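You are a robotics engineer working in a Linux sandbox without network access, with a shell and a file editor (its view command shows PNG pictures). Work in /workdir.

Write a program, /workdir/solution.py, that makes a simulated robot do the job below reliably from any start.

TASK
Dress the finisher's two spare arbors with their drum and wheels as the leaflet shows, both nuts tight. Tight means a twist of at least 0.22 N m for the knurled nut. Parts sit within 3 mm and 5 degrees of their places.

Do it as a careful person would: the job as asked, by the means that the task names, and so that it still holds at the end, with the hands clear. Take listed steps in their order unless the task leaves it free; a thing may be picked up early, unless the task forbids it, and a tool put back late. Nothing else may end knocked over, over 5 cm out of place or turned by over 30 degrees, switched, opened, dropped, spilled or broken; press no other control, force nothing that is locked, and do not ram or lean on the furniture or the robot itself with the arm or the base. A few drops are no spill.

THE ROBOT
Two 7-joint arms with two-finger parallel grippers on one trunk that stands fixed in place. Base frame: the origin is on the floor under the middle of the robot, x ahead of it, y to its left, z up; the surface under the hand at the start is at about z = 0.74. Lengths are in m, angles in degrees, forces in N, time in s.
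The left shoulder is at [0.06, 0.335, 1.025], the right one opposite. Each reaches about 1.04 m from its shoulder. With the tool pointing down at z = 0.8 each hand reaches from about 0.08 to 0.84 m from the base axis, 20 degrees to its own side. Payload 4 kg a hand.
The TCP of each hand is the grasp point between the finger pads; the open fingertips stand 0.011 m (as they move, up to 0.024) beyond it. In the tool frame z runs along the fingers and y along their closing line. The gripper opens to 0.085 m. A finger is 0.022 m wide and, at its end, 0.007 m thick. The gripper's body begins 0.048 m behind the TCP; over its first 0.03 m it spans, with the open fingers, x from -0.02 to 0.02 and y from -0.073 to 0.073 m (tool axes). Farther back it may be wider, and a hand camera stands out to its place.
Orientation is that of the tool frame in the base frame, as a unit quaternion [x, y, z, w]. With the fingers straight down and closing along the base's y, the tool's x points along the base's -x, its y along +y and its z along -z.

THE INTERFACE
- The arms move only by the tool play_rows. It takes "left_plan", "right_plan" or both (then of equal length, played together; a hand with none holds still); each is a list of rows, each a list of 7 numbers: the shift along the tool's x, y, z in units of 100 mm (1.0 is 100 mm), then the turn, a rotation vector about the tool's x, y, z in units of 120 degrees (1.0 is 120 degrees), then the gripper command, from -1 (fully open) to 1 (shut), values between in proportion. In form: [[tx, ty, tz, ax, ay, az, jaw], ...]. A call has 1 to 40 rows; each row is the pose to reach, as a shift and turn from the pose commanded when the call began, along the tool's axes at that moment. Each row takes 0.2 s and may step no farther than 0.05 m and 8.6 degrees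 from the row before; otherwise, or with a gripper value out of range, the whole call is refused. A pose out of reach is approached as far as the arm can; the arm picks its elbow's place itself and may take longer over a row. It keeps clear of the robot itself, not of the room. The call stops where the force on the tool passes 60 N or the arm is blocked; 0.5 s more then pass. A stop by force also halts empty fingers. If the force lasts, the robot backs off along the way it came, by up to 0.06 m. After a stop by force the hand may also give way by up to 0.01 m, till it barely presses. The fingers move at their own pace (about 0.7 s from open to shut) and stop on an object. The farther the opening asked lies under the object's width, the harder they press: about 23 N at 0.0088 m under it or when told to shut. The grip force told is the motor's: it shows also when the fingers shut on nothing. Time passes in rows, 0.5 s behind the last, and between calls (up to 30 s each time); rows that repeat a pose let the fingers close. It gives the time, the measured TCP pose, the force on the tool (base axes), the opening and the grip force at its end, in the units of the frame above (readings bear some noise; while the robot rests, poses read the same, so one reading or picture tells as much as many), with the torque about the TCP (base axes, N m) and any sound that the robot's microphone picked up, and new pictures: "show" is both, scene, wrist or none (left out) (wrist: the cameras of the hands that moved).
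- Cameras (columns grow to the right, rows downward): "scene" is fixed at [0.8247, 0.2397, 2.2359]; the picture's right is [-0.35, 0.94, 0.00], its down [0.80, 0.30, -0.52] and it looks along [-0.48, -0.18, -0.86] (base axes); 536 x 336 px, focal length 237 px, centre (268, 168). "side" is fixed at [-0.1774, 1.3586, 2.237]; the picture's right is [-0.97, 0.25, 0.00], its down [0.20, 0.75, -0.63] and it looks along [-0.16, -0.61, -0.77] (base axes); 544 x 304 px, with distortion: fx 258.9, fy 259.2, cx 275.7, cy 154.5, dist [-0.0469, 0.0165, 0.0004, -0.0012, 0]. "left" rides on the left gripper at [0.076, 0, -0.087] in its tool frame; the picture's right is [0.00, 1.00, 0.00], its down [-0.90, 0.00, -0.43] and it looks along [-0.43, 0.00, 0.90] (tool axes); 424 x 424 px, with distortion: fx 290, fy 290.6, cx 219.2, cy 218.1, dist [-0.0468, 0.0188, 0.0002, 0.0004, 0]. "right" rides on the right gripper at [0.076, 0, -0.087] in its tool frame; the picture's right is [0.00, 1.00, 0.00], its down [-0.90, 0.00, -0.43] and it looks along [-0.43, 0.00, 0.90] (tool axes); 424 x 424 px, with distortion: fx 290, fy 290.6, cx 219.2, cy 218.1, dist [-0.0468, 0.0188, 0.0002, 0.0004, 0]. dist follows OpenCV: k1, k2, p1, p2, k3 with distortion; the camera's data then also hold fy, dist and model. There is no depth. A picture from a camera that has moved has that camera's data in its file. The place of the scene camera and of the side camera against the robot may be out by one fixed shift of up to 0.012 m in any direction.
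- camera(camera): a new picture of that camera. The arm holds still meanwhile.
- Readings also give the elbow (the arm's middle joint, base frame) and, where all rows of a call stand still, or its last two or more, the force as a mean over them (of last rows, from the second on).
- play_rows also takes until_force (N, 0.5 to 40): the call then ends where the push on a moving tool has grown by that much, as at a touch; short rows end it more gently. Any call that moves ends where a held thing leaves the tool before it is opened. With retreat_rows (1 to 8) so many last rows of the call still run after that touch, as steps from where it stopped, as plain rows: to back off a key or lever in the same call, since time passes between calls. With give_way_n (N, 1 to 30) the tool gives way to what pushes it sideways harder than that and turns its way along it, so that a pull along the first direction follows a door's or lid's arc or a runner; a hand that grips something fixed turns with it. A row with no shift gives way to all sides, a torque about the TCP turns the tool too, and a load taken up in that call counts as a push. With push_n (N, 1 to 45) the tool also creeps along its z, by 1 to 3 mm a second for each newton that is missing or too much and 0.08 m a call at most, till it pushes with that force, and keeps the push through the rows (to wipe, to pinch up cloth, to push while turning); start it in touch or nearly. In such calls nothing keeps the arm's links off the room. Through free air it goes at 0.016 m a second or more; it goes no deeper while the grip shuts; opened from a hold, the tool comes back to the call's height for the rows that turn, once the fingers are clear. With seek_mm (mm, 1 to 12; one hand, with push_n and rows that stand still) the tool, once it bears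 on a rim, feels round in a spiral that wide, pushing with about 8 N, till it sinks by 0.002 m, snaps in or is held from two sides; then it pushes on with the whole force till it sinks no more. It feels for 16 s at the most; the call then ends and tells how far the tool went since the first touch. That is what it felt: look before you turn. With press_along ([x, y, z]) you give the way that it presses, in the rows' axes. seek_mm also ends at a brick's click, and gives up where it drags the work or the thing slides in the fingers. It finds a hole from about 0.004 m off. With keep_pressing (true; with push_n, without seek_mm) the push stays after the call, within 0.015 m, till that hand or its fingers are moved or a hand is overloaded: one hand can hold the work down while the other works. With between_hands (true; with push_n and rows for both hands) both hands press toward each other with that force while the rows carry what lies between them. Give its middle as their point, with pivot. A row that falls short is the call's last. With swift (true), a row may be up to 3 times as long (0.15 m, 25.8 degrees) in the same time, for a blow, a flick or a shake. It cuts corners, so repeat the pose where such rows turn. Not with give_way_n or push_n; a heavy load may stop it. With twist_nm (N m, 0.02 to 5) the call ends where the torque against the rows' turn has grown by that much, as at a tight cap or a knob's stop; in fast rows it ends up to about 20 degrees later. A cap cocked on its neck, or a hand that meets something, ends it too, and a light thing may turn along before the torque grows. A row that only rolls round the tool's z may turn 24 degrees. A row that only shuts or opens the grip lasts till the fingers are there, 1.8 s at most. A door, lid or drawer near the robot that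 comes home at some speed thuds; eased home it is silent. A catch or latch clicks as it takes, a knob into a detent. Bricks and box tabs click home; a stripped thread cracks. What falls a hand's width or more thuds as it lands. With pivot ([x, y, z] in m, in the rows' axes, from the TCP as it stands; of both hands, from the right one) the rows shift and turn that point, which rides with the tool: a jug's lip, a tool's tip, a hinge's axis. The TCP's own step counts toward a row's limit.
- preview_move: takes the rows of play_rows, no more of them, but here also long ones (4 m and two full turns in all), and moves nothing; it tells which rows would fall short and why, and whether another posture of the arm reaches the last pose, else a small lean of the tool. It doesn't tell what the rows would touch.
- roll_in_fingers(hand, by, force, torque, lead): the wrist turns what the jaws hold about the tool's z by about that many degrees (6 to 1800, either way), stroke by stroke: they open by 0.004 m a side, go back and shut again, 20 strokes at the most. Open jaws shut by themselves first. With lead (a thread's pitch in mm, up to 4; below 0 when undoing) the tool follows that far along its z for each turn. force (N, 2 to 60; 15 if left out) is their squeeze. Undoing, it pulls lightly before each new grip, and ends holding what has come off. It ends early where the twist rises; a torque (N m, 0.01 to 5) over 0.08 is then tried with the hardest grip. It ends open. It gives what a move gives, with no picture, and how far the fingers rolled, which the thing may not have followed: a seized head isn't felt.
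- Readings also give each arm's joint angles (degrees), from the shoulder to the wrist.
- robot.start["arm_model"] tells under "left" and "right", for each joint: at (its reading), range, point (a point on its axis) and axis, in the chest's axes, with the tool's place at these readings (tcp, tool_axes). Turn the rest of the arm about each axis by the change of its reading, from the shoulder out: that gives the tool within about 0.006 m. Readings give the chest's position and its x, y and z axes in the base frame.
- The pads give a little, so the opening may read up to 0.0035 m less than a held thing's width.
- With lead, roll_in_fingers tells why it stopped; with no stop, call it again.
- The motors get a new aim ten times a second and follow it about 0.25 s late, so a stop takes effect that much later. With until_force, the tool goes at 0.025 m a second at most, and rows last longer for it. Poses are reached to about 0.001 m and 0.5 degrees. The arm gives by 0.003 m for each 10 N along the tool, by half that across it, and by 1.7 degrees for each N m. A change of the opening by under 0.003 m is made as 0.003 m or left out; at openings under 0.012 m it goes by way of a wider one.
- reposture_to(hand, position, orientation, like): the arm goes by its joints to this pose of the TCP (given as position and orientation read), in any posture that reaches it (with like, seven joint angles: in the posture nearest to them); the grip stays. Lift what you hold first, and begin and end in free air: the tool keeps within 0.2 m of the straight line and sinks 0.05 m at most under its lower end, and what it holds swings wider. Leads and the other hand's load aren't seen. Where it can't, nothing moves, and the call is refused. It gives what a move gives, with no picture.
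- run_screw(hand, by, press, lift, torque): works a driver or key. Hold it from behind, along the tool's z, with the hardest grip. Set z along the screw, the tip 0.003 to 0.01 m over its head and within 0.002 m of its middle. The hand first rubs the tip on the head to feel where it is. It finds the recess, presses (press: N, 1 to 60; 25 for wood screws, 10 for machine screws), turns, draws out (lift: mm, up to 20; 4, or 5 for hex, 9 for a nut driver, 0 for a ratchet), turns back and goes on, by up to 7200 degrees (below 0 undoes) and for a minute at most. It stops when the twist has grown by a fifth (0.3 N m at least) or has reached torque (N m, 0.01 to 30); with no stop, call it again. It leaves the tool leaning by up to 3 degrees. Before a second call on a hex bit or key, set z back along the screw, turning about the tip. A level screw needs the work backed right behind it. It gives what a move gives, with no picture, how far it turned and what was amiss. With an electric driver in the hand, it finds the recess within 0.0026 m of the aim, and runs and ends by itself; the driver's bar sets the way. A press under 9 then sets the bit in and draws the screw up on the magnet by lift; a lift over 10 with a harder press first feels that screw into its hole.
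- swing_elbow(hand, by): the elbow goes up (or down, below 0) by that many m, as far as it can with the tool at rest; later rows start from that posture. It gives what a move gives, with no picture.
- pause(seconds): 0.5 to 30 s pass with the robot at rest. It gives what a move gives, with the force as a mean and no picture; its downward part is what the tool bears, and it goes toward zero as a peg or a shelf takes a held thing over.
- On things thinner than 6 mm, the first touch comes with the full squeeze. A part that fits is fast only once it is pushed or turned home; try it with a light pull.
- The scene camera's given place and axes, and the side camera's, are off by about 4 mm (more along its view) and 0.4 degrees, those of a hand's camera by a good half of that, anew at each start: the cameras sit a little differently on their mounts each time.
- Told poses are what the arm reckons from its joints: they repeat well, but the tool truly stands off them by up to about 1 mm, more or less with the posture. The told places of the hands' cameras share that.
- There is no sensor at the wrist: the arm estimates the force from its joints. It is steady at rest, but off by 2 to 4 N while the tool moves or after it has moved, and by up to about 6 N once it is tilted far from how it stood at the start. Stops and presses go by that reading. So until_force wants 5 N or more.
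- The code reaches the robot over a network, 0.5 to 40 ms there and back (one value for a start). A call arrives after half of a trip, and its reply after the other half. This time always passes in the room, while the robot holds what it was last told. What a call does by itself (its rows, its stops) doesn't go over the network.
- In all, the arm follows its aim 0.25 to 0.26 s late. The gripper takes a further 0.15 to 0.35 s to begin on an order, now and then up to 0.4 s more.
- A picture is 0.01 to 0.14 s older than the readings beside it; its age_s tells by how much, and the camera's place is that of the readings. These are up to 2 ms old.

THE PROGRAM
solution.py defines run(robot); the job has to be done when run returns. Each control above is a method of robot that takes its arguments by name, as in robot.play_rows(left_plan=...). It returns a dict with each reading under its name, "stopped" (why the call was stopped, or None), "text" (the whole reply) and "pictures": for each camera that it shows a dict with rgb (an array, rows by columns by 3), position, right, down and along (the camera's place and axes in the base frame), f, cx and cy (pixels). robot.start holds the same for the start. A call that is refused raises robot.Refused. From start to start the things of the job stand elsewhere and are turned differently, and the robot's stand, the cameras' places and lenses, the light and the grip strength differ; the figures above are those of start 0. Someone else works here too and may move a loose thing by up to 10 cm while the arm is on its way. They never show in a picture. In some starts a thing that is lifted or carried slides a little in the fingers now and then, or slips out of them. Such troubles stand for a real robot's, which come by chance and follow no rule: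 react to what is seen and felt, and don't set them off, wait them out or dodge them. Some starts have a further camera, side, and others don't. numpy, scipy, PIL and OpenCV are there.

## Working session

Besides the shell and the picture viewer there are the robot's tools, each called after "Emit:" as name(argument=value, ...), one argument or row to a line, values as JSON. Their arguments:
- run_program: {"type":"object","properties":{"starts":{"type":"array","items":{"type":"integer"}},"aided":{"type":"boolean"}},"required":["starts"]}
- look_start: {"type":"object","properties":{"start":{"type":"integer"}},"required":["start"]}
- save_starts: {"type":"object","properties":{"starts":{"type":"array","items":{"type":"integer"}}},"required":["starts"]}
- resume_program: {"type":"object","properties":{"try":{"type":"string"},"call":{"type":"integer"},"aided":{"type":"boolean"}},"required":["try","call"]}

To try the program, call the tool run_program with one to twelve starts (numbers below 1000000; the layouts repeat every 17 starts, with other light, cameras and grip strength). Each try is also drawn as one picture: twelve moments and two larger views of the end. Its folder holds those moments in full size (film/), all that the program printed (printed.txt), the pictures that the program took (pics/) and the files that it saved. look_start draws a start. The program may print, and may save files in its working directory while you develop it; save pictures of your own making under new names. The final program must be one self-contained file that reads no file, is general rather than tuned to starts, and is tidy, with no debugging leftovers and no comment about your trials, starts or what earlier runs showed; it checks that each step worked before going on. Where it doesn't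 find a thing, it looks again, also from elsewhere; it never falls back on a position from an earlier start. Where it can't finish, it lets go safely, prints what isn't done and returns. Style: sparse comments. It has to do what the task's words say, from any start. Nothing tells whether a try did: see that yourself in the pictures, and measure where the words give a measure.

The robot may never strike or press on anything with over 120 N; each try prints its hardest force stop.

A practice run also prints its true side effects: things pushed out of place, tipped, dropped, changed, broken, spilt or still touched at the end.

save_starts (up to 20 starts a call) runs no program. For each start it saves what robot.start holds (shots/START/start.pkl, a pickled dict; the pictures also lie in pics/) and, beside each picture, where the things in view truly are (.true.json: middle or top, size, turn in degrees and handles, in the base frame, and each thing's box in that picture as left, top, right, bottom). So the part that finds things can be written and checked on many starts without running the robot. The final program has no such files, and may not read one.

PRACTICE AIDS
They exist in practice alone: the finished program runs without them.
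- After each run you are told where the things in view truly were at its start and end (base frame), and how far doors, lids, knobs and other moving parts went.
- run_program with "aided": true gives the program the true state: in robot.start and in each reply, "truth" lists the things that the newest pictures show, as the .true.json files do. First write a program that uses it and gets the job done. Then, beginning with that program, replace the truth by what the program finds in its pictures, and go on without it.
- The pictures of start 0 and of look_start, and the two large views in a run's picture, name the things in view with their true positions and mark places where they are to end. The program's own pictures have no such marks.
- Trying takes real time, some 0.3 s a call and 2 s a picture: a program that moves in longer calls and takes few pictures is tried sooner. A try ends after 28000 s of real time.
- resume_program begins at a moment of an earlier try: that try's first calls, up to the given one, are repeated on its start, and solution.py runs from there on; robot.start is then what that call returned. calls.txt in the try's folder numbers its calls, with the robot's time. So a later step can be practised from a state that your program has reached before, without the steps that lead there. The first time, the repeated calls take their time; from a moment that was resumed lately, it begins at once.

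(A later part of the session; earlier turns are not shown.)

View /workdir/v/a.png

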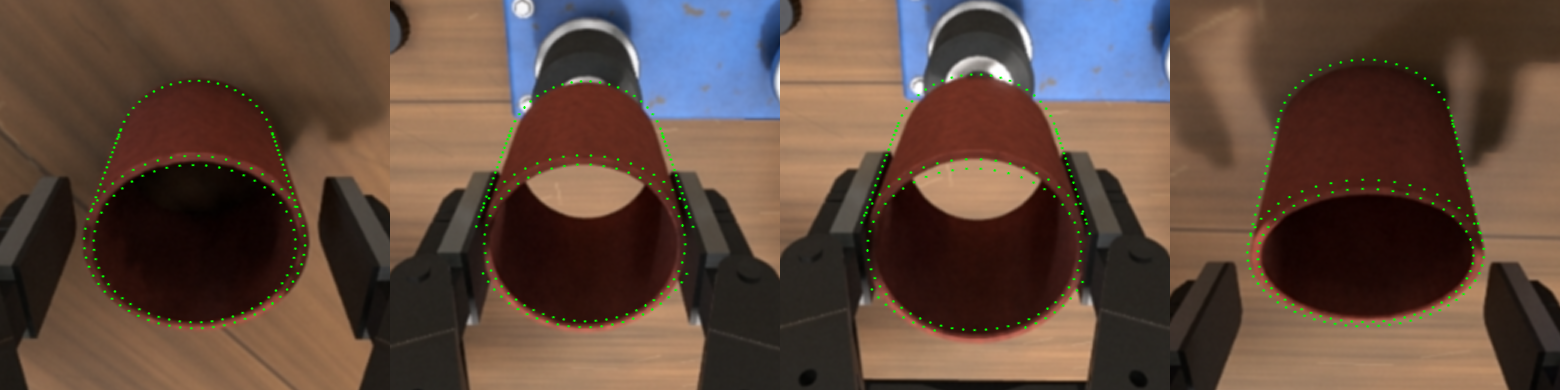

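```bash
cd /workdir && ls && wc -l src/*.py && cat build.sh && cat src/a_head.py
```

```text
an.py
build.sh
cam.py
dev.py
e1.py
exp1.py
lg.sh
lib0.py
lib1.py
mkexp.py
mont.py
pics
runs
shots
sol.py
solution.py
src
src_bak1
start0
t1.py
t2.py
t3.py
t4.py
t5.py
t6.py
t7.py
t8.py
t9.py
tr.py
v
  111 src/a_head.py
  320 src/b_vision.py
  240 src/c_bench.py
  225 src/d_arm.py
  453 src/e_job.py
   60 src/z_dev.py
 1409 total
#!/bin/bash
cd /workdir; cat src/[a-y]_*.py > sol.py
if [ "$1" = dev ]; then cat sol.py src/z_dev.py > solution.py; elif [ "$1" = final ]; then cp sol.py solution.py; fi
"""Dress the finisher's two spare arbors as the leaflet shows and tighten both nuts."""
from dataclasses import dataclass
from functools import cached_property
from itertools import product

import cv2
import numpy as np
from scipy import ndimage
from scipy.spatial.transform import Rotation

TABLE = 0.74
PLATE_TOP = 0.755
PLATE_SIZE = (0.225, 0.082)
PUCK_TOP = 0.756
ARBOR_SPACING = 0.132
PITCH = 0.0015
TORQUE = 0.36
STROKE = 270
FLATTEST_TILT = -55
TRAVEL_HEIGHT = 0.96
PALM = 0.048
UP = np.array([0.0, 0.0, 1.0])


@dataclass(frozen=True)
class Shape:
    """A turned part: cylinders (radius, bottom, top), visible circles (radius, height), and its grip."""
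    name: str
    solids: tuple
    circles: tuple
    grip_width: float = 0.0
    grip_height: float = 0.0

    @property
    def height(self):
        return self.circles[0][1]

    @property
    def radius(self):
        return max(s[0] for s in self.solids)


def washer(name, radius, bore, height, grip_height):
    return Shape(name, ((radius, 0, height),), ((bore, height), (radius, height), (radius, 0)),
                 2 * radius, grip_height)


def wheel(name, radius, height):
    low, high = height / 2 - 0.006, height / 2 + 0.006
    return Shape(name, ((radius, low, high), (0.019, 0, height)),
                 ((0.0086, height), (0.019, height), (0.019, high), (radius, high), (radius, low)),
                 0.038, high + 0.002)


def spindle(name, tip):
    top = tip - TABLE
    return Shape(name, ((0.02, 0.022, 0.0244), (0.0152, 0.0244, 0.036), (0.008, 0.036, top - 0.021),
                        (0.006, top - 0.021, top - 0.001)),
                 ((0.0052, top), (0.008, 0.036), (0.0152, 0.036), (0.02, 0.0244), (0.02, 0.022)))


FLANGE = washer('flange', 0.0288, 0.0089, 0.008, -0.0015)
SLEEVE = washer('sanding sleeve', 0.0279, 0.0255, 0.0496, 0.025)
SPACER = washer('brass spacer', 0.0139, 0.0089, 0.014, 0.003)
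NUT = washer('knurled nut', 0.0168, 0.0061, 0.0137, 0.003)
DRUM = Shape('rubber drum', ((0.025, 0.0025, 0.048), (0.015, 0, 0.05)),
             ((0.0085, 0.0506), (0.0153, 0.0506), (0.0251, 0.048), (0.025, 0.0025)), 0.05, 0.025)
BRUSH = wheel('brush wheel', 0.0524, 0.034)
FELT = wheel('felt wheel', 0.0445, 0.032)
SHORT = spindle('sanding arbor', 0.859)
TALL = spindle('polishing arbor', 0.889)
PARTS = (FLANGE, DRUM, SLEEVE, BRUSH, FELT, SPACER, NUT)

# The leaflet's steps: the part, its arbor and the height of its underside when seated.
STEPS = ((FLANGE, SHORT, 0.776), (FLANGE, TALL, 0.776), (DRUM, SHORT, 0.784), (SLEEVE, SHORT, 0.784),
         (BRUSH, TALL, 0.784), (SPACER, TALL, 0.818), (FELT, TALL, 0.832),
         (FLANGE, SHORT, 0.834), (FLANGE, TALL, 0.864), (NUT, SHORT, 0.842), (NUT, TALL, 0.872))


def norm(v):
    return np.linalg.norm(v, axis=-1)


def unit(v):
    return v / np.maximum(norm(v)[..., None], 1e-12)


def attitude(yaw, tilt=0.0):
    """Tool axes: fingers down, turned by yaw, leaning about their closing line by tilt."""
    return Rotation.from_euler('ZY', [yaw, -tilt], degrees=True).as_matrix() * (-1, 1, -1)


def fingertip(gap):
    """How far the fingertips stand beyond the TCP at this opening."""
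    return 0.011 + 0.053 * (np.sqrt(1 - (gap / 0.114 - 0.089) ** 2) - 0.754)


def hand_boxes(gap):
    """The hand as boxes (low corner, high corner) in the tool frame; the fingers come first."""
    t, y = fingertip(gap), gap / 2
    finger = [((-0.011, y, t - 0.038), (0.011, y + 0.007, t)),
              ((-0.011, y, t - 0.045), (0.011, y + 0.014, t - 0.005)),
              ((-0.018, y + 0.002, t - 0.075), (0.018, y + 0.028, t - 0.037))]
    mirrored = [((a[0], -b[1], a[2]), (b[0], -a[1], b[2])) for a, b in finger]
    body = [((-0.02, -0.075, -0.1), (0.02, 0.075, -0.048)),
            ((-0.04, -0.04, -0.2), (0.04, 0.04, -0.095)),
            ((-0.057, -0.02, -0.125), (0.098, 0.02, -0.082)),
            ((-0.05, -0.05, -0.36), (0.05, 0.05, -0.16))]
    return np.array(finger + mirrored + body)
```

```bash
cd /workdir && cat src/b_vision.py
```

```text
# ---------------------------------------------------------------- pictures

class View:
    """A hand camera's picture; mount is the camera's error (shift, turn) in its own axes."""

    def __init__(self, picture, position, axes, gap, mount):
        self.rgb = cv2.GaussianBlur(np.asarray(picture['rgb'], np.float32), (0, 0), 0.7)
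        self.told_axes = np.array([picture[k] for k in ('right', 'down', 'along')], float)
        self.told_eye = np.array(picture['position'], float)
        self.focal = np.array([picture['f'], picture.get('fy', picture['f'])], float)
        self.centre = np.array([picture['cx'], picture['cy']], float)
        self.dist = np.array(picture.get('dist', np.zeros(5)), float)
        self.remount(mount)
        self.tool = position, axes
        self.hand = hand_boxes(gap + 0.003)[:7]
        self.open = np.ones(self.rgb.shape[:2], np.uint8)
        for box in self.hand:
            corners = np.array(list(product(*box.T))) @ axes.T + position
            hull = cv2.convexHull(self.project(corners).round().astype(np.int32))
            cv2.fillConvexPoly(self.open, hull, 0)
        self.open = cv2.erode(self.open, np.ones((9, 9), np.uint8), borderValue=0).astype(np.float32)
        self.wood = self.table_colour()

    def remount(self, mount):
        self.axes = Rotation.from_rotvec(mount[3:]).as_matrix() @ self.told_axes
        self.eye = self.told_eye + mount[:3] @ self.told_axes

    def project(self, points):
        q = (points - self.eye) @ self.axes.T
        depth = np.maximum(q[..., 2], 0.005)
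        x, y = q[..., 0] / depth, q[..., 1] / depth
        k1, k2, p1, p2, k3 = self.dist
        r2 = np.minimum(x * x + y * y, 2.0)
        g = 1 + r2 * (k1 + r2 * (k2 + r2 * k3))
        bent = np.stack([x * g + 2 * p1 * x * y + p2 * (r2 + 2 * x * x),
                         y * g + 2 * p2 * x * y + p1 * (r2 + 2 * y * y)], -1)
        return bent * self.focal + self.centre

    def sees(self, points):
        return sample(self.open, self.project(points)) > 0.99

    def reaches(self, points):
        """Like sees, but also for points between the fingers."""
        position, axes = self.tool
        start = (points - position) @ axes
        ray = (self.eye - position) @ axes - start
        ends = (self.hand[:, :, None] - start) / np.where(np.abs(ray) < 1e-9, 1e-9, ray)
        blocked = np.maximum(ends.min(1).max(-1), 0) < np.minimum(ends.max(1).min(-1), 1)
        uv = self.project(points)
        return ~blocked.any(0) & ((uv > 4) & (uv < np.array(self.open.shape[::-1]) - 5)).all(1)

    def field(self):
        """The middle and half width of the patch of table in view."""
        height = self.eye[2] - TABLE
        return self.eye[:2] + self.axes[2, :2] * height / max(-self.axes[2, 2], 0.5), 0.72 * height

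    def colours(self, points):
        return sample(self.rgb, self.project(points))

    def table_colour(self):
        pixels = self.rgb[::3, ::3][self.open[::3, ::3] > 0] + 1
        tint = tint_of(pixels)
        warm = (tint[:, 0] > 0.08) & (tint[:, 1] > 0.05)
        return np.median(pixels[warm] if warm.sum() > 200 else pixels, axis=0)

    @cached_property
    def surfaces(self):
        """Masks of bare table, of grey or white things and of blue ones."""
        rgb = cv2.GaussianBlur(self.rgb, (0, 0), 1.2)
        red, green = np.moveaxis(tint_of(rgb) - tint_of(self.wood), -1, 0)
        alike = (np.abs(red - green * 0.8) < 0.075) & (np.abs(red + green) < 0.28) & (self.open > 0)
        light = np.log(rgb.mean(-1) + 4)
        usual = cv2.GaussianBlur(light * alike, (0, 0), 30) / (cv2.GaussianBlur(alike * 1.0, (0, 0), 30) + 1e-6)
        bare = ndimage.binary_opening(alike & (light < usual + 0.25), iterations=3)
        return np.dstack([bare, (red + green < -0.35) & (red > -0.48), (red < -0.5) & (green < -0.55)]).astype(np.float32)


def sample(image, uv):
    flat = uv.reshape(-1, 2).astype(np.float32)
    count = len(flat)
    padded = np.zeros((count // 1024 + 1, 1024, 2), np.float32)
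    padded.reshape(-1, 2)[:count] = flat
    values = cv2.remap(image, padded, None, cv2.INTER_LINEAR, borderMode=cv2.BORDER_REPLICATE)
    return values.reshape(-1, *image.shape[2:])[:count].reshape(uv.shape[:-1] + image.shape[2:])


def tint_of(rgb):
    """Log ratios red to green and green to blue, which shadows leave alone."""
    logs = np.log(rgb + 4.0)
    return logs[..., :2] - logs[..., 1:]


def plane(xs, ys, z):
    x, y = np.meshgrid(xs, ys, indexing='ij')
    return np.stack([x, y, np.full_like(x, z)], -1)


def ring(radius, z, count):
    a = (np.arange(count) + 0.5) * 2 * np.pi / count
    return np.stack([radius * np.cos(a), radius * np.sin(a), np.full(count, z)], -1)


def hidden(points, eye, cylinders, margin):
    """Which points lie behind upright cylinders (x, y, radius, bottom, top) as seen from the eye."""
    out = np.zeros(len(points), bool)
    ray = eye - points
    rise = np.where(np.abs(ray[:, 2]) < 1e-9, 1e-9, ray[:, 2])
    for x, y, radius, bottom, top in cylinders:
        start = points[:, :2] - (x, y)
        ends = (np.array([[bottom - margin], [top + margin]]) - points[:, 2]) / rise
        first, last = np.maximum(ends.min(0), 0), np.minimum(ends.max(0), 1)
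        nearest = -(start * ray[:, :2]).sum(1) / np.maximum((ray[:, :2] ** 2).sum(1), 1e-12)
        t = np.clip(nearest, first, last)
        out |= (first < last) & (norm(start + t[:, None] * ray[:, :2]) < radius + margin)
    return out


@dataclass(eq=False)
class Thing:
    """A shape at a place: base is the middle of its underside, axes its frame."""
    shape: Shape
    base: np.ndarray
    axes: np.ndarray = None
    score: float = 0.0
    doubtful: bool = False

    def __post_init__(self):
        self.base = np.array(self.base, float)
        self.axes = np.eye(3) if self.axes is None else self.axes

    @property
    def xy(self):
        return self.middle[:2]

    @property
    def middle(self):
        return self.base + self.axes[:, 2] * self.shape.height / 2

    @property
    def lean(self):
        return np.degrees(np.arccos(min(abs(self.axes[2, 2]), 1)))

    @property
    def depth(self):
        """How far its lowest point lies under its middle."""
        lean, half = np.radians(self.lean), self.shape.height / 2
        return max(r * np.sin(lean) + (half - bottom) * np.cos(lean) for r, bottom, _ in self.shape.solids)

    def moved(self, shift, turn=(0, 0, 0)):
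        axes = Rotation.from_rotvec(turn).as_matrix() @ self.axes
        return Thing(self.shape, self.middle + shift - axes[:, 2] * self.shape.height / 2, axes)

    def facing(self, direction):
        """The same thing with the end that is turned this way as its top; all parts are alike at both ends."""
        return self if self.axes[:, 2] @ direction >= 0 else self.moved(0, self.axes[:, 0] * np.pi)

    def cylinders(self):
        if self.lean > 8:
            return [(*self.xy, self.shape.radius, self.middle[2] - self.depth, self.middle[2] + self.depth)]
        return [(*self.xy, r, self.base[2] + a, self.base[2] + b) for r, a, b in self.shape.solids]

    def place(self, local):
        return local @ self.axes.T + self.base

    def surface(self):
        rings = [ring(r, z, int(8 + r * 1300)) for radius, a, b in self.shape.solids
                 for z in np.linspace(a, b, int((b - a) / 0.012) + 2)
                 for r in (np.arange(radius, 0.003, -0.012) if z in (a, b) else [radius])]
        return self.place(np.vstack(rings))

    def edges(self, eye):
        """The edges that show from the eye: points and tangents, in the thing's own frame."""
        eye = (eye - self.base) @ self.axes
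        points, tangents = [], []
        for radius, z in self.shape.circles:
            points.append(ring(radius, z if eye[2] > self.shape.height / 2 else self.shape.height - z,
                               int(20 + 1300 * radius)))
            tangents.append(np.cross(UP, points[-1]) / radius)
        for radius, a, b in self.shape.solids:
            z = np.arange(a + 0.002, b - 0.001, 0.003)
            for side in (-1, 1) if norm(eye[:2]) > radius * 1.2 else ():
                angle = np.arctan2(eye[1], eye[0]) + side * np.arccos(radius / norm(eye[:2]))
                points.append(np.outer(z, UP) + (radius * np.cos(angle), radius * np.sin(angle), 0))
                tangents.append(np.outer(np.ones_like(z), UP))
        points, tangents = np.vstack(points), np.vstack(tangents)
        shown = ~hidden(points, eye, [(0, 0, *s) for s in self.shape.solids], -0.0003)
        return points[shown], tangents[shown]

    def outline(self, view, others=()):
        """Its edges as far as the view shows them, and their share of all."""
        points, tangents = self.edges(view.eye)
        shown = view.reaches(self.place(points)) & ~hidden(self.place(points), view.eye, others, 0.001)
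        return points[shown], tangents[shown], shown.mean()


def resting(shape, z, lean=0.0, heading=0.0):
    """A part over the origin that touches the height z."""
    thing = Thing(shape, (0, 0, -shape.height / 2)).moved(0, np.radians(lean) * np.array(
        [np.cos(np.radians(heading)), np.sin(np.radians(heading)), 0]))
    return thing.moved((z + thing.depth) * UP)


def edge_frames(view, thing, points, tangents):
    uv = view.project(thing.place(points))
    along = unit(view.project(thing.place(points + 0.0003 * tangents)) - uv)
    return uv, along[:, ::-1] * (1, -1), along


def edge_strength(view, uv, across, along, offsets):
    """Relative contrast across and along each edge, at offsets (pixels) from it."""
    at = uv[:, None] + offsets[None, :, None] * across[:, None]
    level = sample(view.rgb, at).mean((1, 2))[:, None] + 25
    return [norm(sample(view.rgb, at + 0.7 * d[:, None]) - sample(view.rgb, at - 0.7 * d[:, None])) / level
            for d in (across, along)]


def match(views, thing, others=()):
    """How well the edges of the pictures bear a thing out (0 to 1), and the share of it in view."""
    marks, shares = [], []
    for view in views:
        points, tangents, share = thing.outline(view, others)
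        shares.append(share)
        if len(points):
            across, along = edge_strength(view, *edge_frames(view, thing, points, tangents),
                                          np.array([-0.6, 0, 0.6]))
            marks.append(((across ** 2 - along ** 2) / (across ** 2 + along ** 2 + 0.012)).mean(1))
    return (np.concatenate(marks).mean() if marks else 0.0), max(shares, default=0.0)


def fit(sightings, spread, others=(), windows=(6, 4, 2.5, 2)):
    """Least squares on edges. sightings(x) yields (view, thing) for parameters x near zero."""
    spread = np.asarray(spread, float)
    x = np.zeros(len(spread))
    for window in windows:
        offsets = np.arange(-window, window + 0.1, 0.25)
        edges = []
        for view, thing in sightings(x):
            points, tangents, _ = thing.outline(view, others)
            uv, across, along = edge_frames(view, thing, points, tangents)
            strength, sideways = edge_strength(view, uv, across, along, offsets)
            merit = (strength - 0.5 * sideways) * np.exp(-0.7 * (offsets / window) ** 2)
            merit[:, 1:-1][(strength[:, 1:-1] < strength[:, :-2]) | (strength[:, 1:-1] < strength[:, 2:])] = 0
            merit[:, [0, -1]] = 0
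            best, peak = merit.argmax(1), merit.max(1)
            edges.append((points, uv + offsets[best, None] * across, across, peak / (peak + 0.15)))

        def misses(x):
            return np.concatenate([((view.project(thing.place(points)) - found) * across).sum(1)
                                   for (view, thing), (points, found, across, _) in zip(sightings(x), edges)])

        weight = np.concatenate([e[3] for e in edges])
        miss = misses(x)
        slope = np.stack([misses(x + 0.1 * step) - miss for step in np.diag(spread)], 1) / 0.1
        change = np.zeros(len(x))
        for _ in range(4):
            w = 0.3 * weight / (1 + ((miss + slope @ change) / (0.25 * window)) ** 2)
            change = -np.linalg.solve(slope.T * w @ slope + np.eye(len(x)), slope.T * w @ miss + x / spread)
        x = x + change * spread
    return x


def refine(views, thing, others=(), spread=(0.004, 0.004), frame=np.eye(3), **options):
    """The thing moved onto the edges in the views; spread is for the frame's x, y, z and two leans."""
    def at(x):
        x = np.pad(x, (0, 6 - len(x)))
        return thing.moved(frame @ x[:3], frame @ x[3:])

    best = at(fit(lambda x: ((view, at(x)) for view in views), spread, others, **options))
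    best.score = match(views, best, others)[0]
    return best


def tint_at(view, points, others=()):
    """Tint and log brightness at these points, against the table's."""
    shown = view.reaches(points) & ~hidden(points, view.eye, others, 0.001)
    colour = np.median(view.colours(points[shown] if shown.any() else points), axis=0)
    return (*(tint_of(colour) - tint_of(view.wood)), np.log((colour.mean() + 4) / (view.wood.mean() + 4)))


def edge_field(view, grid):
    """The direction of the picture's edges on a level grid, as complex numbers of twice their angle."""
    image = view.colours(grid)
    level = 6 * (image.mean(-1, keepdims=True) + 25)
    slope = (cv2.Sobel(image, cv2.CV_32F, 0, 1) + 1j * cv2.Sobel(image, cv2.CV_32F, 1, 0)) / level
    field = (slope ** 2).sum(-1) / ((np.abs(slope) ** 2).sum(-1) + 0.012) * view.sees(grid)
    return ndimage.gaussian_filter(field, 0.6).astype(np.complex64)


def candidates(view, models, middle, reach, count):
    """The likeliest places within reach of the middle for each model, a thing over the origin."""
    cell, tile = 0.0015, 32
    tiles = int(2 * reach / cell / tile) + 1
    rim = int(0.09 / cell)
    steps = (np.arange(tiles * tile + 2 * rim) - rim - tiles * tile // 2) * cell
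    fields, found = {}, []
    for model in models:
        z = round(model.middle[2] + (model.depth if model.lean < 5 else 0), 3)
        grid = plane(middle[0] + steps, middle[1] + steps, z)
        if z not in fields:
            fields[z] = np.lib.stride_tricks.sliding_window_view(edge_field(view, grid), (tile, tile))
        marks = np.zeros(grid.shape[:2])
        for i, j in product(range(rim, rim + tiles * tile, tile), repeat=2):
            if not view.sees(grid[i:i + tile:8, j:j + tile:8]).any():
                continue
            centre = grid[i + tile // 2, j + tile // 2]
            eye = view.eye - centre * (1, 1, 0)
            points, tangents = model.edges(eye)
            rays = model.place(np.array([points, points + 0.0003 * tangents])) - eye
            flat = (eye + rays * ((z - eye[2]) / rays[..., 2:]))[..., :2]
            di, dj = np.clip(np.round(flat[0] / cell).astype(int), -rim, rim).T
            along = unit(flat[1] - flat[0]) @ (1, 1j)
            marks[i:i + tile, j:j + tile] = np.tensordot(
                -np.conj(along ** 2).astype(np.complex64), fields[z][i + di, j + dj], 1).real / len(di)
        i, j = np.nonzero((marks == ndimage.maximum_filter(marks, 9)) & (marks > 0.14))
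        for k in np.argsort(-marks[i, j])[:count]:
            found.append(model.moved(grid[i[k], j[k]] * (1, 1, 0)))
            found[-1].score = marks[i[k], j[k]]
    return sorted(found, key=lambda thing: -thing.score)
```

```bash
cd /workdir && cat src/c_bench.py
```

```text
# ---------------------------------------------------------------- the bench

def looks_like(view, thing, others=()):
    """Whether the colours suit the part."""
    shape, sight = thing.shape, unit(view.eye - thing.middle)
    thing = thing.facing(sight)

    def face(radius, z):
        return tint_at(view, thing.place(ring(radius, z, 32)), others)

    end_on = thing.axes[:, 2] @ sight > 0.5
    if end_on:
        red, green, light = face((shape.circles[0][0] + shape.circles[1][0]) / 2, shape.height)
    else:
        wall = thing.place(ring(shape.radius, shape.height / 2, 32))
        red, green, light = tint_at(view, wall[(wall - thing.middle) @ sight > 0.4 * shape.radius], others)
    if shape is FELT:
        return red < -0.42 and green < -0.48
    if shape is BRUSH:
        return red > -0.27 and light > face(0.035, 0.023)[2] + 0.3
    if shape is SLEEVE:
        return red > 0.08
    if shape is SPACER:
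        return green > -0.15 and red < 0.1 and (green > 0.2 or light > 0.35)
    grey = -0.5 < red < -0.1 and -0.56 < green < -0.13
    if shape is DRUM:
        return grey and (face(0.0195, 0.05)[2] < light - 0.1 if end_on else light < 0.1)
    return grey and (shape is NUT or light > -0.4)


def settled(views, thing, others):
    """The thing standing or lying squarely on table, plate or peg, if that explains the views as well."""
    heading = np.degrees(np.arctan2(thing.axes[1, 2], thing.axes[0, 2])) + 90
    fits = [thing]
    for z in (TABLE, PUCK_TOP):
        guess = resting(thing.shape, z, 90 * (thing.lean > 45), heading).moved(thing.middle * (1, 1, 0))
        fits.append(refine(views, guess, others, (0.004, 0.004, 1e-5, 1e-4, 1e-4, 0.1)))
        fits[-1].score *= 1.08
    return max(fits, key=lambda option: option.score)


def overlap(a, b):
    return norm(a.xy - b.xy) < 0.85 * (a.shape.radius + b.shape.radius)


def intersect(a, b):
    """Whether two things would share space."""
    for one, other in ((a, b), (b, a)):
        local = (np.vstack([one.surface(), one.middle]) - other.base) @ other.axes
        for radius, bottom, top in other.shape.solids:
            if ((norm(local[:, :2]) < radius - 0.003) & (local[:, 2] > bottom + 0.002)
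                    & (local[:, 2] < top - 0.002)).any():
                return True
    return False


def surface_at(views, points):
    """Per view: whether the points are in sight, and the three surface masks there."""
    seen = np.array([view.sees(points) for view in views])
    masks = np.array([sample(view.surfaces, view.project(points)) > 0.5 for view in views])
    return seen, np.moveaxis(masks, -1, 0) & seen


class Bench:
    """What is known of the bench: the plate, its arbors, the parts and whatever else is in the way."""
    CELL = 0.005
    XS, YS = np.arange(0.15, 1.15, CELL), np.arange(-0.9, 0.8, CELL)

    def __init__(self):
        self.views = []
        self.plate = None
        self.arbors = {}
        self.loose = []
        self.fitted = []
        self.clutter = np.zeros((0, 3))
        self.bare = self.paper = np.zeros((len(self.XS), len(self.YS)), bool)

    def things(self, but=None):
        return [t for t in (*self.arbors.values(), *self.fitted, *self.loose) if t is not but]

    def cylinders(self, but=None):
        return [c for thing in self.things(but) for c in thing.cylinders()]

    def cell(self, xy):
        return tuple(int(np.abs(axis - value).argmin()) for axis, value in zip((self.XS, self.YS), xy))

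    def on_plate(self, points, margin=0.0):
        middle, lengthwise = self.plate
        offset = points[..., :2] - middle
        return ((np.abs(offset @ lengthwise) < PLATE_SIZE[0] / 2 + margin)
                & (np.abs(offset @ (lengthwise[::-1] * (1, -1))) < PLATE_SIZE[1] / 2 + margin))

    def find_arbors(self):
        xs, ys = np.arange(0.2, 1.0, 0.002), np.arange(-0.7, 0.6, 0.002)
        seen, (_, _, blue) = surface_at(self.views, plane(xs, ys, PLATE_TOP))
        blue = ndimage.binary_fill_holes(ndimage.binary_closing(blue.sum(0) > 0.4 * seen.sum(0), iterations=3))
        labels, count = ndimage.label(ndimage.binary_opening(blue, iterations=3))
        options = []
        for label in range(1, count + 1):
            i, j = np.nonzero(labels == label)
            middle, size, angle = cv2.minAreaRect(np.stack([xs[i], ys[j]], 1).astype(np.float32))
            if abs(max(size) - PLATE_SIZE[0]) > 0.04 or abs(min(size) - PLATE_SIZE[1]) > 0.03:
                continue
            angle = np.radians(angle + (90 if size[1] > size[0] else 0))
            for side in (-1, 1):
                half = side * ARBOR_SPACING / 2 * np.array([np.cos(angle), np.sin(angle)])
                options.append([refine(self.views, Thing(shape, (*(middle + sign * half), TABLE)))
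                                for shape, sign in ((SHORT, 1), (TALL, -1))])
        if not options:
            return False
        self.set_arbors(*max(options, key=lambda pair: pair[0].score + pair[1].score))
        return True

    def set_arbors(self, short, tall):
        self.arbors = {SHORT: short, TALL: tall}
        self.plate = (short.xy + tall.xy) / 2, unit(short.xy - tall.xy)

    def map_surfaces(self):
        seen, (bare, grey, _) = surface_at(self.views, plane(self.XS, self.YS, TABLE))
        self.bare = bare.any(0)
        grey = ndimage.binary_closing(grey.any(0) & ~self.bare, iterations=2)
        grey &= ~self.on_plate(plane(self.XS, self.YS, TABLE), 0.03) & (self.XS > 0.35)[:, None]
        self.paper = ndimage.binary_opening(grey, np.ones((15, 15)))
        self.paper = ndimage.binary_dilation(self.paper, iterations=8, mask=grey)
        self.unseen = ~seen.any(0)

    def map_clutter(self):
        """Points on all that is not bare table nor a known thing; leaflets and walls rise steeply."""
        grid = plane(self.XS, self.YS, TABLE)
        standing = ~self.bare & ~self.unseen & ~self.on_plate(grid, 0.01) & (self.XS > 0.3)[:, None]
        cylinders = self.cylinders()
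        board = np.zeros_like(standing)
        for thing in self.things():
            distance = norm(grid[..., :2] - thing.xy)
            standing &= distance > thing.shape.radius + 0.006
            board |= (distance < 0.062) & (thing.shape is FLANGE)
        board &= standing
        standing &= ~board
        points = grid[standing]
        blank = np.array([hidden(points, view.eye, cylinders, 0.006) | ~view.sees(points) for view in self.views])
        standing[standing] = ~blank.all(0)
        points = grid[ndimage.binary_opening(standing, np.ones((3, 3)))]
        layers = [grid[board] + 0.008 * UP]
        for height in (0.008, 0.02, 0.035, 0.05):
            points = points[~surface_at(self.views, points + (height - 0.006) * UP)[1][0].any(0)]
            layers.append(points + height * UP)
        depth = np.cumsum(np.cumsum(self.paper, 0) > 0, 0) * self.CELL
        for share in (0.25, 0.5, 0.75, 1.0):
            layers.append((grid + np.minimum(1.6 * depth, 0.3)[..., None] * share * UP)[depth > 0][::3])
        layers.append(grid[self.on_plate(grid, 0.002)] + (PLATE_TOP - TABLE) * UP)
        self.clutter = np.vstack(layers)

    def search(self, views, shape, z, known):
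        """Upright parts of this shape with the underside at z, best first."""
        others = [c for thing in known for c in thing.cylinders()]
        found = []
        for view in views:
            for guess in candidates(view, [resting(shape, z)], *view.field(), 8):
                if (not self.paper[self.cell(guess.xy)] and not any(overlap(guess, t) for t in known)
                        and all(norm(t.xy - guess.xy) > 0.008 for t in found) and looks_like(view, guess, others)):
                    found.append(self.confirm(views, guess, others))
        best = []
        for thing in sorted(found, key=lambda t: -t.score):
            if thing.score > 0.5 and not any(overlap(thing, t) for t in best):
                best.append(thing)
        return best

    def search_astray(self, views, shape, known, area=None):
        """A part that may have fallen: on the table or on something, upright, leaning or on its side."""
        others = [c for thing in known for c in thing.cylinders()]
        models = [resting(shape, z) for z in (TABLE, TABLE + 0.008, PUCK_TOP, PUCK_TOP + 0.008, 0.776, 0.79)]
        if shape.radius > 1.5 * shape.height:
            models += [resting(shape, TABLE + 0.004, 25, heading) for heading in range(0, 360, 60)]
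        else:
            models += [resting(shape, z, 90, heading) for z in (TABLE, PLATE_TOP) for heading in range(0, 180, 15)]
        fits = []
        for view in views:
            guesses = [guess for guess in candidates(view, models, *(area or view.field()), 4)
                       if not self.paper[self.cell(guess.xy)] and looks_like(view, guess, others)
                       and not any(intersect(guess, t) for t in known if overlap(guess, t))]
            for guess in guesses[:12]:
                showing = [v for v in views if guess.outline(v, others)[2] > 0.45]
                if showing:
                    free = refine(showing, guess, others, (0.006, 0.006, 0.008, 0.2, 0.2, 0.2),
                                  windows=(9, 7, 5, 3, 2, 2))
                    fits.append(settled(showing, free, others))
                    fits[-1].score -= 0.1 * (len(showing) < 2)
        fits = [thing.facing(UP) for thing in fits if thing.score > 0.36
                and TABLE - 0.005 < thing.middle[2] - thing.depth
                and not any(intersect(thing, t) for t in known if overlap(thing, t))]
        return max(fits, key=lambda thing: thing.score, default=None)

    @staticmethod
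    def confirm(views, guess, others):
        """The guess as fitted in each view that shows it, averaged."""
        shares = np.array([guess.outline(view, others)[2] for view in views])
        fits = [refine([view], guess, others, windows=(5, 3, 2))
                for view, share in zip(views, shares) if share > max(0.9 * shares.max(), 0.5)]
        if not fits:
            return Thing(guess.shape, guess.base)
        scores = np.array([max(t.score, 0.01) for t in fits])
        return Thing(guess.shape, np.average([t.base for t in fits], 0, scores ** 2),
                     score=(scores.max() + scores.mean()) / 2)

    def find_parts(self, wanted):
        """Look through the overview pictures for the wanted parts; returns those still missing."""
        self.loose = []
        missing = []
        for shape in (BRUSH, FELT, SLEEVE, DRUM, FLANGE, NUT, SPACER):
            count = wanted.count(shape)
            if count:
                found = self.search(self.views, shape, PUCK_TOP if shape is FLANGE else TABLE, self.things())
                self.loose += found[:count]
                missing += [shape] * (count - len(found))
        return missing

    def obstacles(self, but=None, extra=()):
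        return np.vstack([self.clutter] + [thing.surface() for thing in (*self.things(but), *extra)])

    def free_spot(self, part, arms):
        """A place on bare table with room all round that these arms reach."""
        grid = plane(self.XS, self.YS, TABLE)[..., :2]
        free = ndimage.binary_closing(self.bare, iterations=3)
        for thing in self.things(part):
            free &= norm(grid - thing.xy) > thing.shape.radius
        room = ndimage.distance_transform_edt(free) * self.CELL - part.shape.radius
        far = np.max([norm(grid - arm.shoulder[:2]) for arm in arms], 0) > 0.66
        merit = np.minimum(room, 0.07) - 0.1 * norm(grid - (0.42, -0.03)) - far - (grid[..., 0] < 0.35)
        return grid[np.unravel_index(merit.argmax(), merit.shape)]


def clearance(points, position, axes, gap):
    """Least distance of the hand from the points, on its way in along its z; below 0 if it cuts them."""
    local = (points - position) @ axes
    boxes = hand_boxes(gap)
    boxes[:, 0, 2] = -0.5
    outside = np.maximum(boxes[:, None, 0] - local, local - boxes[:, None, 1])
    return (norm(np.maximum(outside, 0)) + np.minimum(outside.max(-1), 0)).min(initial=1.0)
```

```bash
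cd /workdir && cat src/d_arm.py
```

```text
# ---------------------------------------------------------------- the arms

class Failure(Exception):
    """A step can't be finished."""


class Arm:
    UPPER, FORE, WRIST, REACH = 0.4208, 0.3143, 0.31, 0.722

    def __init__(self, robot, name):
        self.robot, self.name = robot, name
        self.side = 1 if name == 'left' else -1
        self.shoulder = np.array([0.06, 0.335 * self.side, 1.025])
        self.rest = np.array([0.36, 0.42 if name == 'left' else -0.33, 1.08])
        self.mount = np.zeros(6)
        self.calibrated = False
        self.load = None
        self.opening = 0.085
        self.read(robot.start)

    def read(self, reply):
        self.reply = reply
        self.position = np.array(reply[self.name + '_position'], float)
        self.axes = Rotation.from_quat(reply[self.name + '_orientation']).as_matrix()
        yaw, easy = np.degrees(np.arctan2(-self.axes[0, 1], self.axes[1, 1])), self.easy_yaw(self.position)
        self.yaw = easy + (yaw - easy + 180) % 360 - 180
        self.tilt = np.degrees(np.arctan2(-self.axes[2, 0], -self.axes[2, 2]))
        self.gap = reply[self.name + '_finger_gap']
        self.squeeze = reply[self.name + '_finger_force']
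        self.stopped = reply.get('stopped') or next((key for key in reply if 'out of reach' in key), '')

    def easy_yaw(self, point):
        """The yaw that leaves the last joint in the middle of its range."""
        x, y = (point - self.shoulder[:len(point)])[:2]
        return np.degrees(np.arctan2(y, x)) + 180 * self.side

    def reaches(self, position, yaw, tilt=0.0):
        axes = attitude(yaw, tilt)
        span = position - self.WRIST * axes[:, 2] - self.shoulder
        length = norm(span)
        if not 0.27 < length < self.REACH:
            return False
        line = span / length
        along = (self.UPPER ** 2 - self.FORE ** 2 + length ** 2) / (2 * length)
        elbow = along * line + np.sqrt(self.UPPER ** 2 - along ** 2) * unit(UP - line[2] * line)
        forearm = unit(span - elbow)
        bend = np.degrees(np.arccos(forearm @ axes[:, 2]))
        roll = np.degrees(np.arccos(np.clip(-unit(np.cross(forearm, axes[:, 2])) @ axes[:, 1], -1, 1)))
        return 20 < bend < 108 and roll < 142 and abs(yaw - self.easy_yaw(position)) < 142

    def within_reach(self, position, axes):
        span = position - self.WRIST * axes[:, 2] - self.shoulder
        excess = norm(span[:2]) - np.sqrt(max((self.REACH + 0.005) ** 2 - span[2] ** 2, 0))
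        return position - max(excess, 0) * unit(span * (1, 1, 0))

    def play(self, rows, **options):
        jaw = float(np.clip(1 - 2 * self.opening / 0.085, -1, 1))
        plan = [[*map(float, row), jaw] for row in rows]
        self.read(self.robot.play_rows(**{self.name + '_plan': plan}, **options))

    def move(self, position=None, yaw=None, tilt=None, step=0.04, hold=0, **options):
        """Go straight to a pose; returns whether the hand got there without a stop."""
        start = np.array([*self.position, self.yaw, self.tilt])
        goal = np.array([*(self.position if position is None else position),
                         self.yaw if yaw is None else yaw, self.tilt if tilt is None else tilt], float)
        way = goal - start
        count = int(max(norm(way[:3]) / step, norm(way[3:]) / 7.5)) + 1
        if count + hold > 40 or abs(way[3]) > 160:
            half = start + way / 2
            return (self.move(half[:3], *half[3:], step, **options)
                    and self.move(goal[:3], *goal[3:], step, hold, **options))
        rows = []
        for pose in np.linspace(start, goal, count + 1)[1:]:
            axes = attitude(*pose[3:])
            shift = (self.within_reach(pose[:3], axes) - self.position) @ self.axes
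            rows.append([*(shift * 10), *Rotation.from_matrix(self.axes.T @ axes).as_rotvec(degrees=True) / 120])
        self.play(rows + rows[-1:] * hold, **options)
        return not self.stopped

    def settle(self, position, yaw, tilt=0.0, **options):
        """Move, then take out what is left of the error."""
        arrived = self.move(position, yaw, tilt, hold=1, **options)
        if arrived and norm(self.position - position) > 0.0003:
            arrived = self.move(position, yaw, tilt, hold=1, **options)
        return arrived

    def feel(self, position, force=8, **options):
        """A slow straight move that ends at a touch; returns the way left."""
        self.move(position, step=0.005, hold=1, until_force=force, **options)
        return norm(self.position - position)

    def rise(self, height=TRAVEL_HEIGHT):
        if self.position[2] > height - 0.003:
            return True
        if self.position[2] < 0.85 and abs(self.tilt) > 5 and not self.move(
                self.position - self.axes[:, 2] * 0.06, step=0.025):
            return False
        return self.move((*self.position[:2], height), step=0.03)

    def raise_elbow(self):
        """Long turns of the wrist swing the elbow out, where it could meet a wall."""
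        sideways = unit(np.cross(self.position - self.WRIST * self.axes[:, 2] - self.shoulder, UP))
        if abs((self.reply[self.name + '_elbow'] - self.shoulder) @ sideways) > 0.07:
            self.read(self.robot.swing_elbow(hand=self.name, by=0.25))

    def travel(self, position, yaw, tilt=0.0):
        """Up and across, to above the position."""
        goal = (*position[:2], max(position[2], TRAVEL_HEIGHT))
        if not self.rise():
            return False
        self.raise_elbow()
        if not self.move(goal, yaw, tilt) and 'out of reach' in self.stopped:
            self.unfold()
            self.move(goal, yaw, tilt)
        return not self.stopped

    def grip(self, opening):
        self.opening = min(opening, 0.085)
        for _ in range(3):
            before = self.gap
            self.play([[0] * 6] * 2)
            if abs(self.gap - self.opening) < 0.002 or (self.squeeze > 10 and abs(self.gap - before) < 0.002):
                break

    def holds(self, shape):
        return self.squeeze > 5 and -0.0075 < self.gap - shape.grip_width < 0.003

    def unfold(self):
        yaw = 150 * self.side
        like = [-10 if self.side > 0 else 17, 20, 0, 85, 0, 75, 30]
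        for x in (0.42, 0.47, 0.37):
            try:
                self.read(self.robot.reposture_to(
                    hand=self.name, position=[x, 0.34 * self.side, 1.04], like=like,
                    orientation=Rotation.from_matrix(attitude(yaw)).as_quat().tolist()))
                return
            except self.robot.Refused:
                self.move(self.position + 0.04 * UP)
        raise Failure(f'the {self.name} arm finds no working posture')

    def park(self):
        if norm(self.position - self.rest) > 0.02:
            self.travel(self.rest, 180 * self.side)

    def view(self):
        picture = self.robot.camera(camera=self.name)['pictures'][self.name]
        return View(picture, self.position, self.axes, self.gap, self.mount)

    def take(self, thing):
        """Keep how a thing sits between the pads, which square it up and squash it if it is soft."""
        shape = thing.shape
        x, _, z = axis = unit(thing.axes[:, 2] @ self.axes * (1, 0, 1))
        squash = min((self.gap + 0.001) / shape.grip_width, 1) if shape in (DRUM, SLEEVE) else 1
        self.load = Thing(shape, (thing.middle - self.position) @ self.axes - axis * shape.height / 2,
                          np.array([[z, 0, x], [0, squash, 0], [-x, 0, z]]))

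    def held(self):
        return Thing(self.load.shape, self.position + self.axes @ self.load.base, self.axes @ self.load.axes)

    def upright_tilt(self):
        """The tilt of the hand at which the load stands upright."""
        x, _, z = self.load.axes[:, 2]
        return (np.degrees(np.arctan2(-x, -z)) + 115) % 180 - 115

    def pose_for(self, base, yaw, tilt=None):
        """Position, yaw and tilt that bring the load's lowest point to base."""
        tilt = self.upright_tilt() if tilt is None else tilt
        axes = attitude(yaw, tilt)
        load = Thing(self.load.shape, axes @ self.load.base, axes @ self.load.axes)
        return base + load.depth * UP - load.middle, yaw, tilt

    def inspect_load(self):
        """Measure how the load sits in the fingers; returns whether it was made out."""
        self.take(self.held())
        views, expected = [self.view()], self.held()
        best = refine(views, expected, (), (0.0003, 0.001, 0.003, 0.015, 0.03), self.axes, windows=(8, 5, 3, 2, 2))
        margin = 0.04
        for x, z, lean in product((-0.006, 0, 0.006), (0, 0.006), (-0.25, 0, 0.25)):
            start = expected.moved(self.axes @ (x, 0, z), self.axes[:, 1] * lean)
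            other = refine(views, start, (), (0.005, 0.001, 0.005, 0.015, 0.15), self.axes,
                           windows=(10, 7, 5, 3, 2, 2))
            if other.score > best.score + margin:
                best, margin = other, 0.0
        if best.score > 0.3:
            self.take(best)
        return best.score

    def spin(self, turn, step=22, **options):
        """Turn the hand about its z, clockwise from above for a positive turn."""
        angles = np.linspace(0, turn, int(abs(turn) / step) + 2)[1:]
        self.play([[0, 0, 0, 0, 0, angle / 120] for angle in angles], **options)


def calibrate(arm, things, yaws, others=(), height=None):
    """Look at upright things from several sides, which tells their places and the camera's mount."""
    groups = []
    for thing in things:
        above = (*thing.xy, height or thing.base[2] + thing.shape.height + 0.012)
        arm.rise()
        arm.opening = 0.085
        arm.travel(above, arm.easy_yaw(thing.xy) + yaws[0])
        views = []
        for yaw in yaws:
            arm.move(above, arm.easy_yaw(thing.xy) + yaw, 0, hold=2)
            views.append(arm.view())
        groups.append(views)
        yaws = yaws[::-1]

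    def placed(x):
        return [thing.moved((*shift, 0)) for thing, shift in zip(things, x[6:].reshape(-1, 2))]

    def sightings(x):
        for thing, views in zip(placed(x), groups):
            for view in views:
                view.remount(x[:6])
                yield view, thing

    x = fit(sightings, [0.002, 0.002, 0.003] + [0.004] * 3 + [0.004] * 2 * len(things), others,
            windows=(12, 8, 5, 3, 2, 2))
    if min(match([view], thing, others)[0] for view, thing in sightings(x)) < 0.33:
        return None
    arm.mount, arm.calibrated = x[:6], True
    return placed(x)
```

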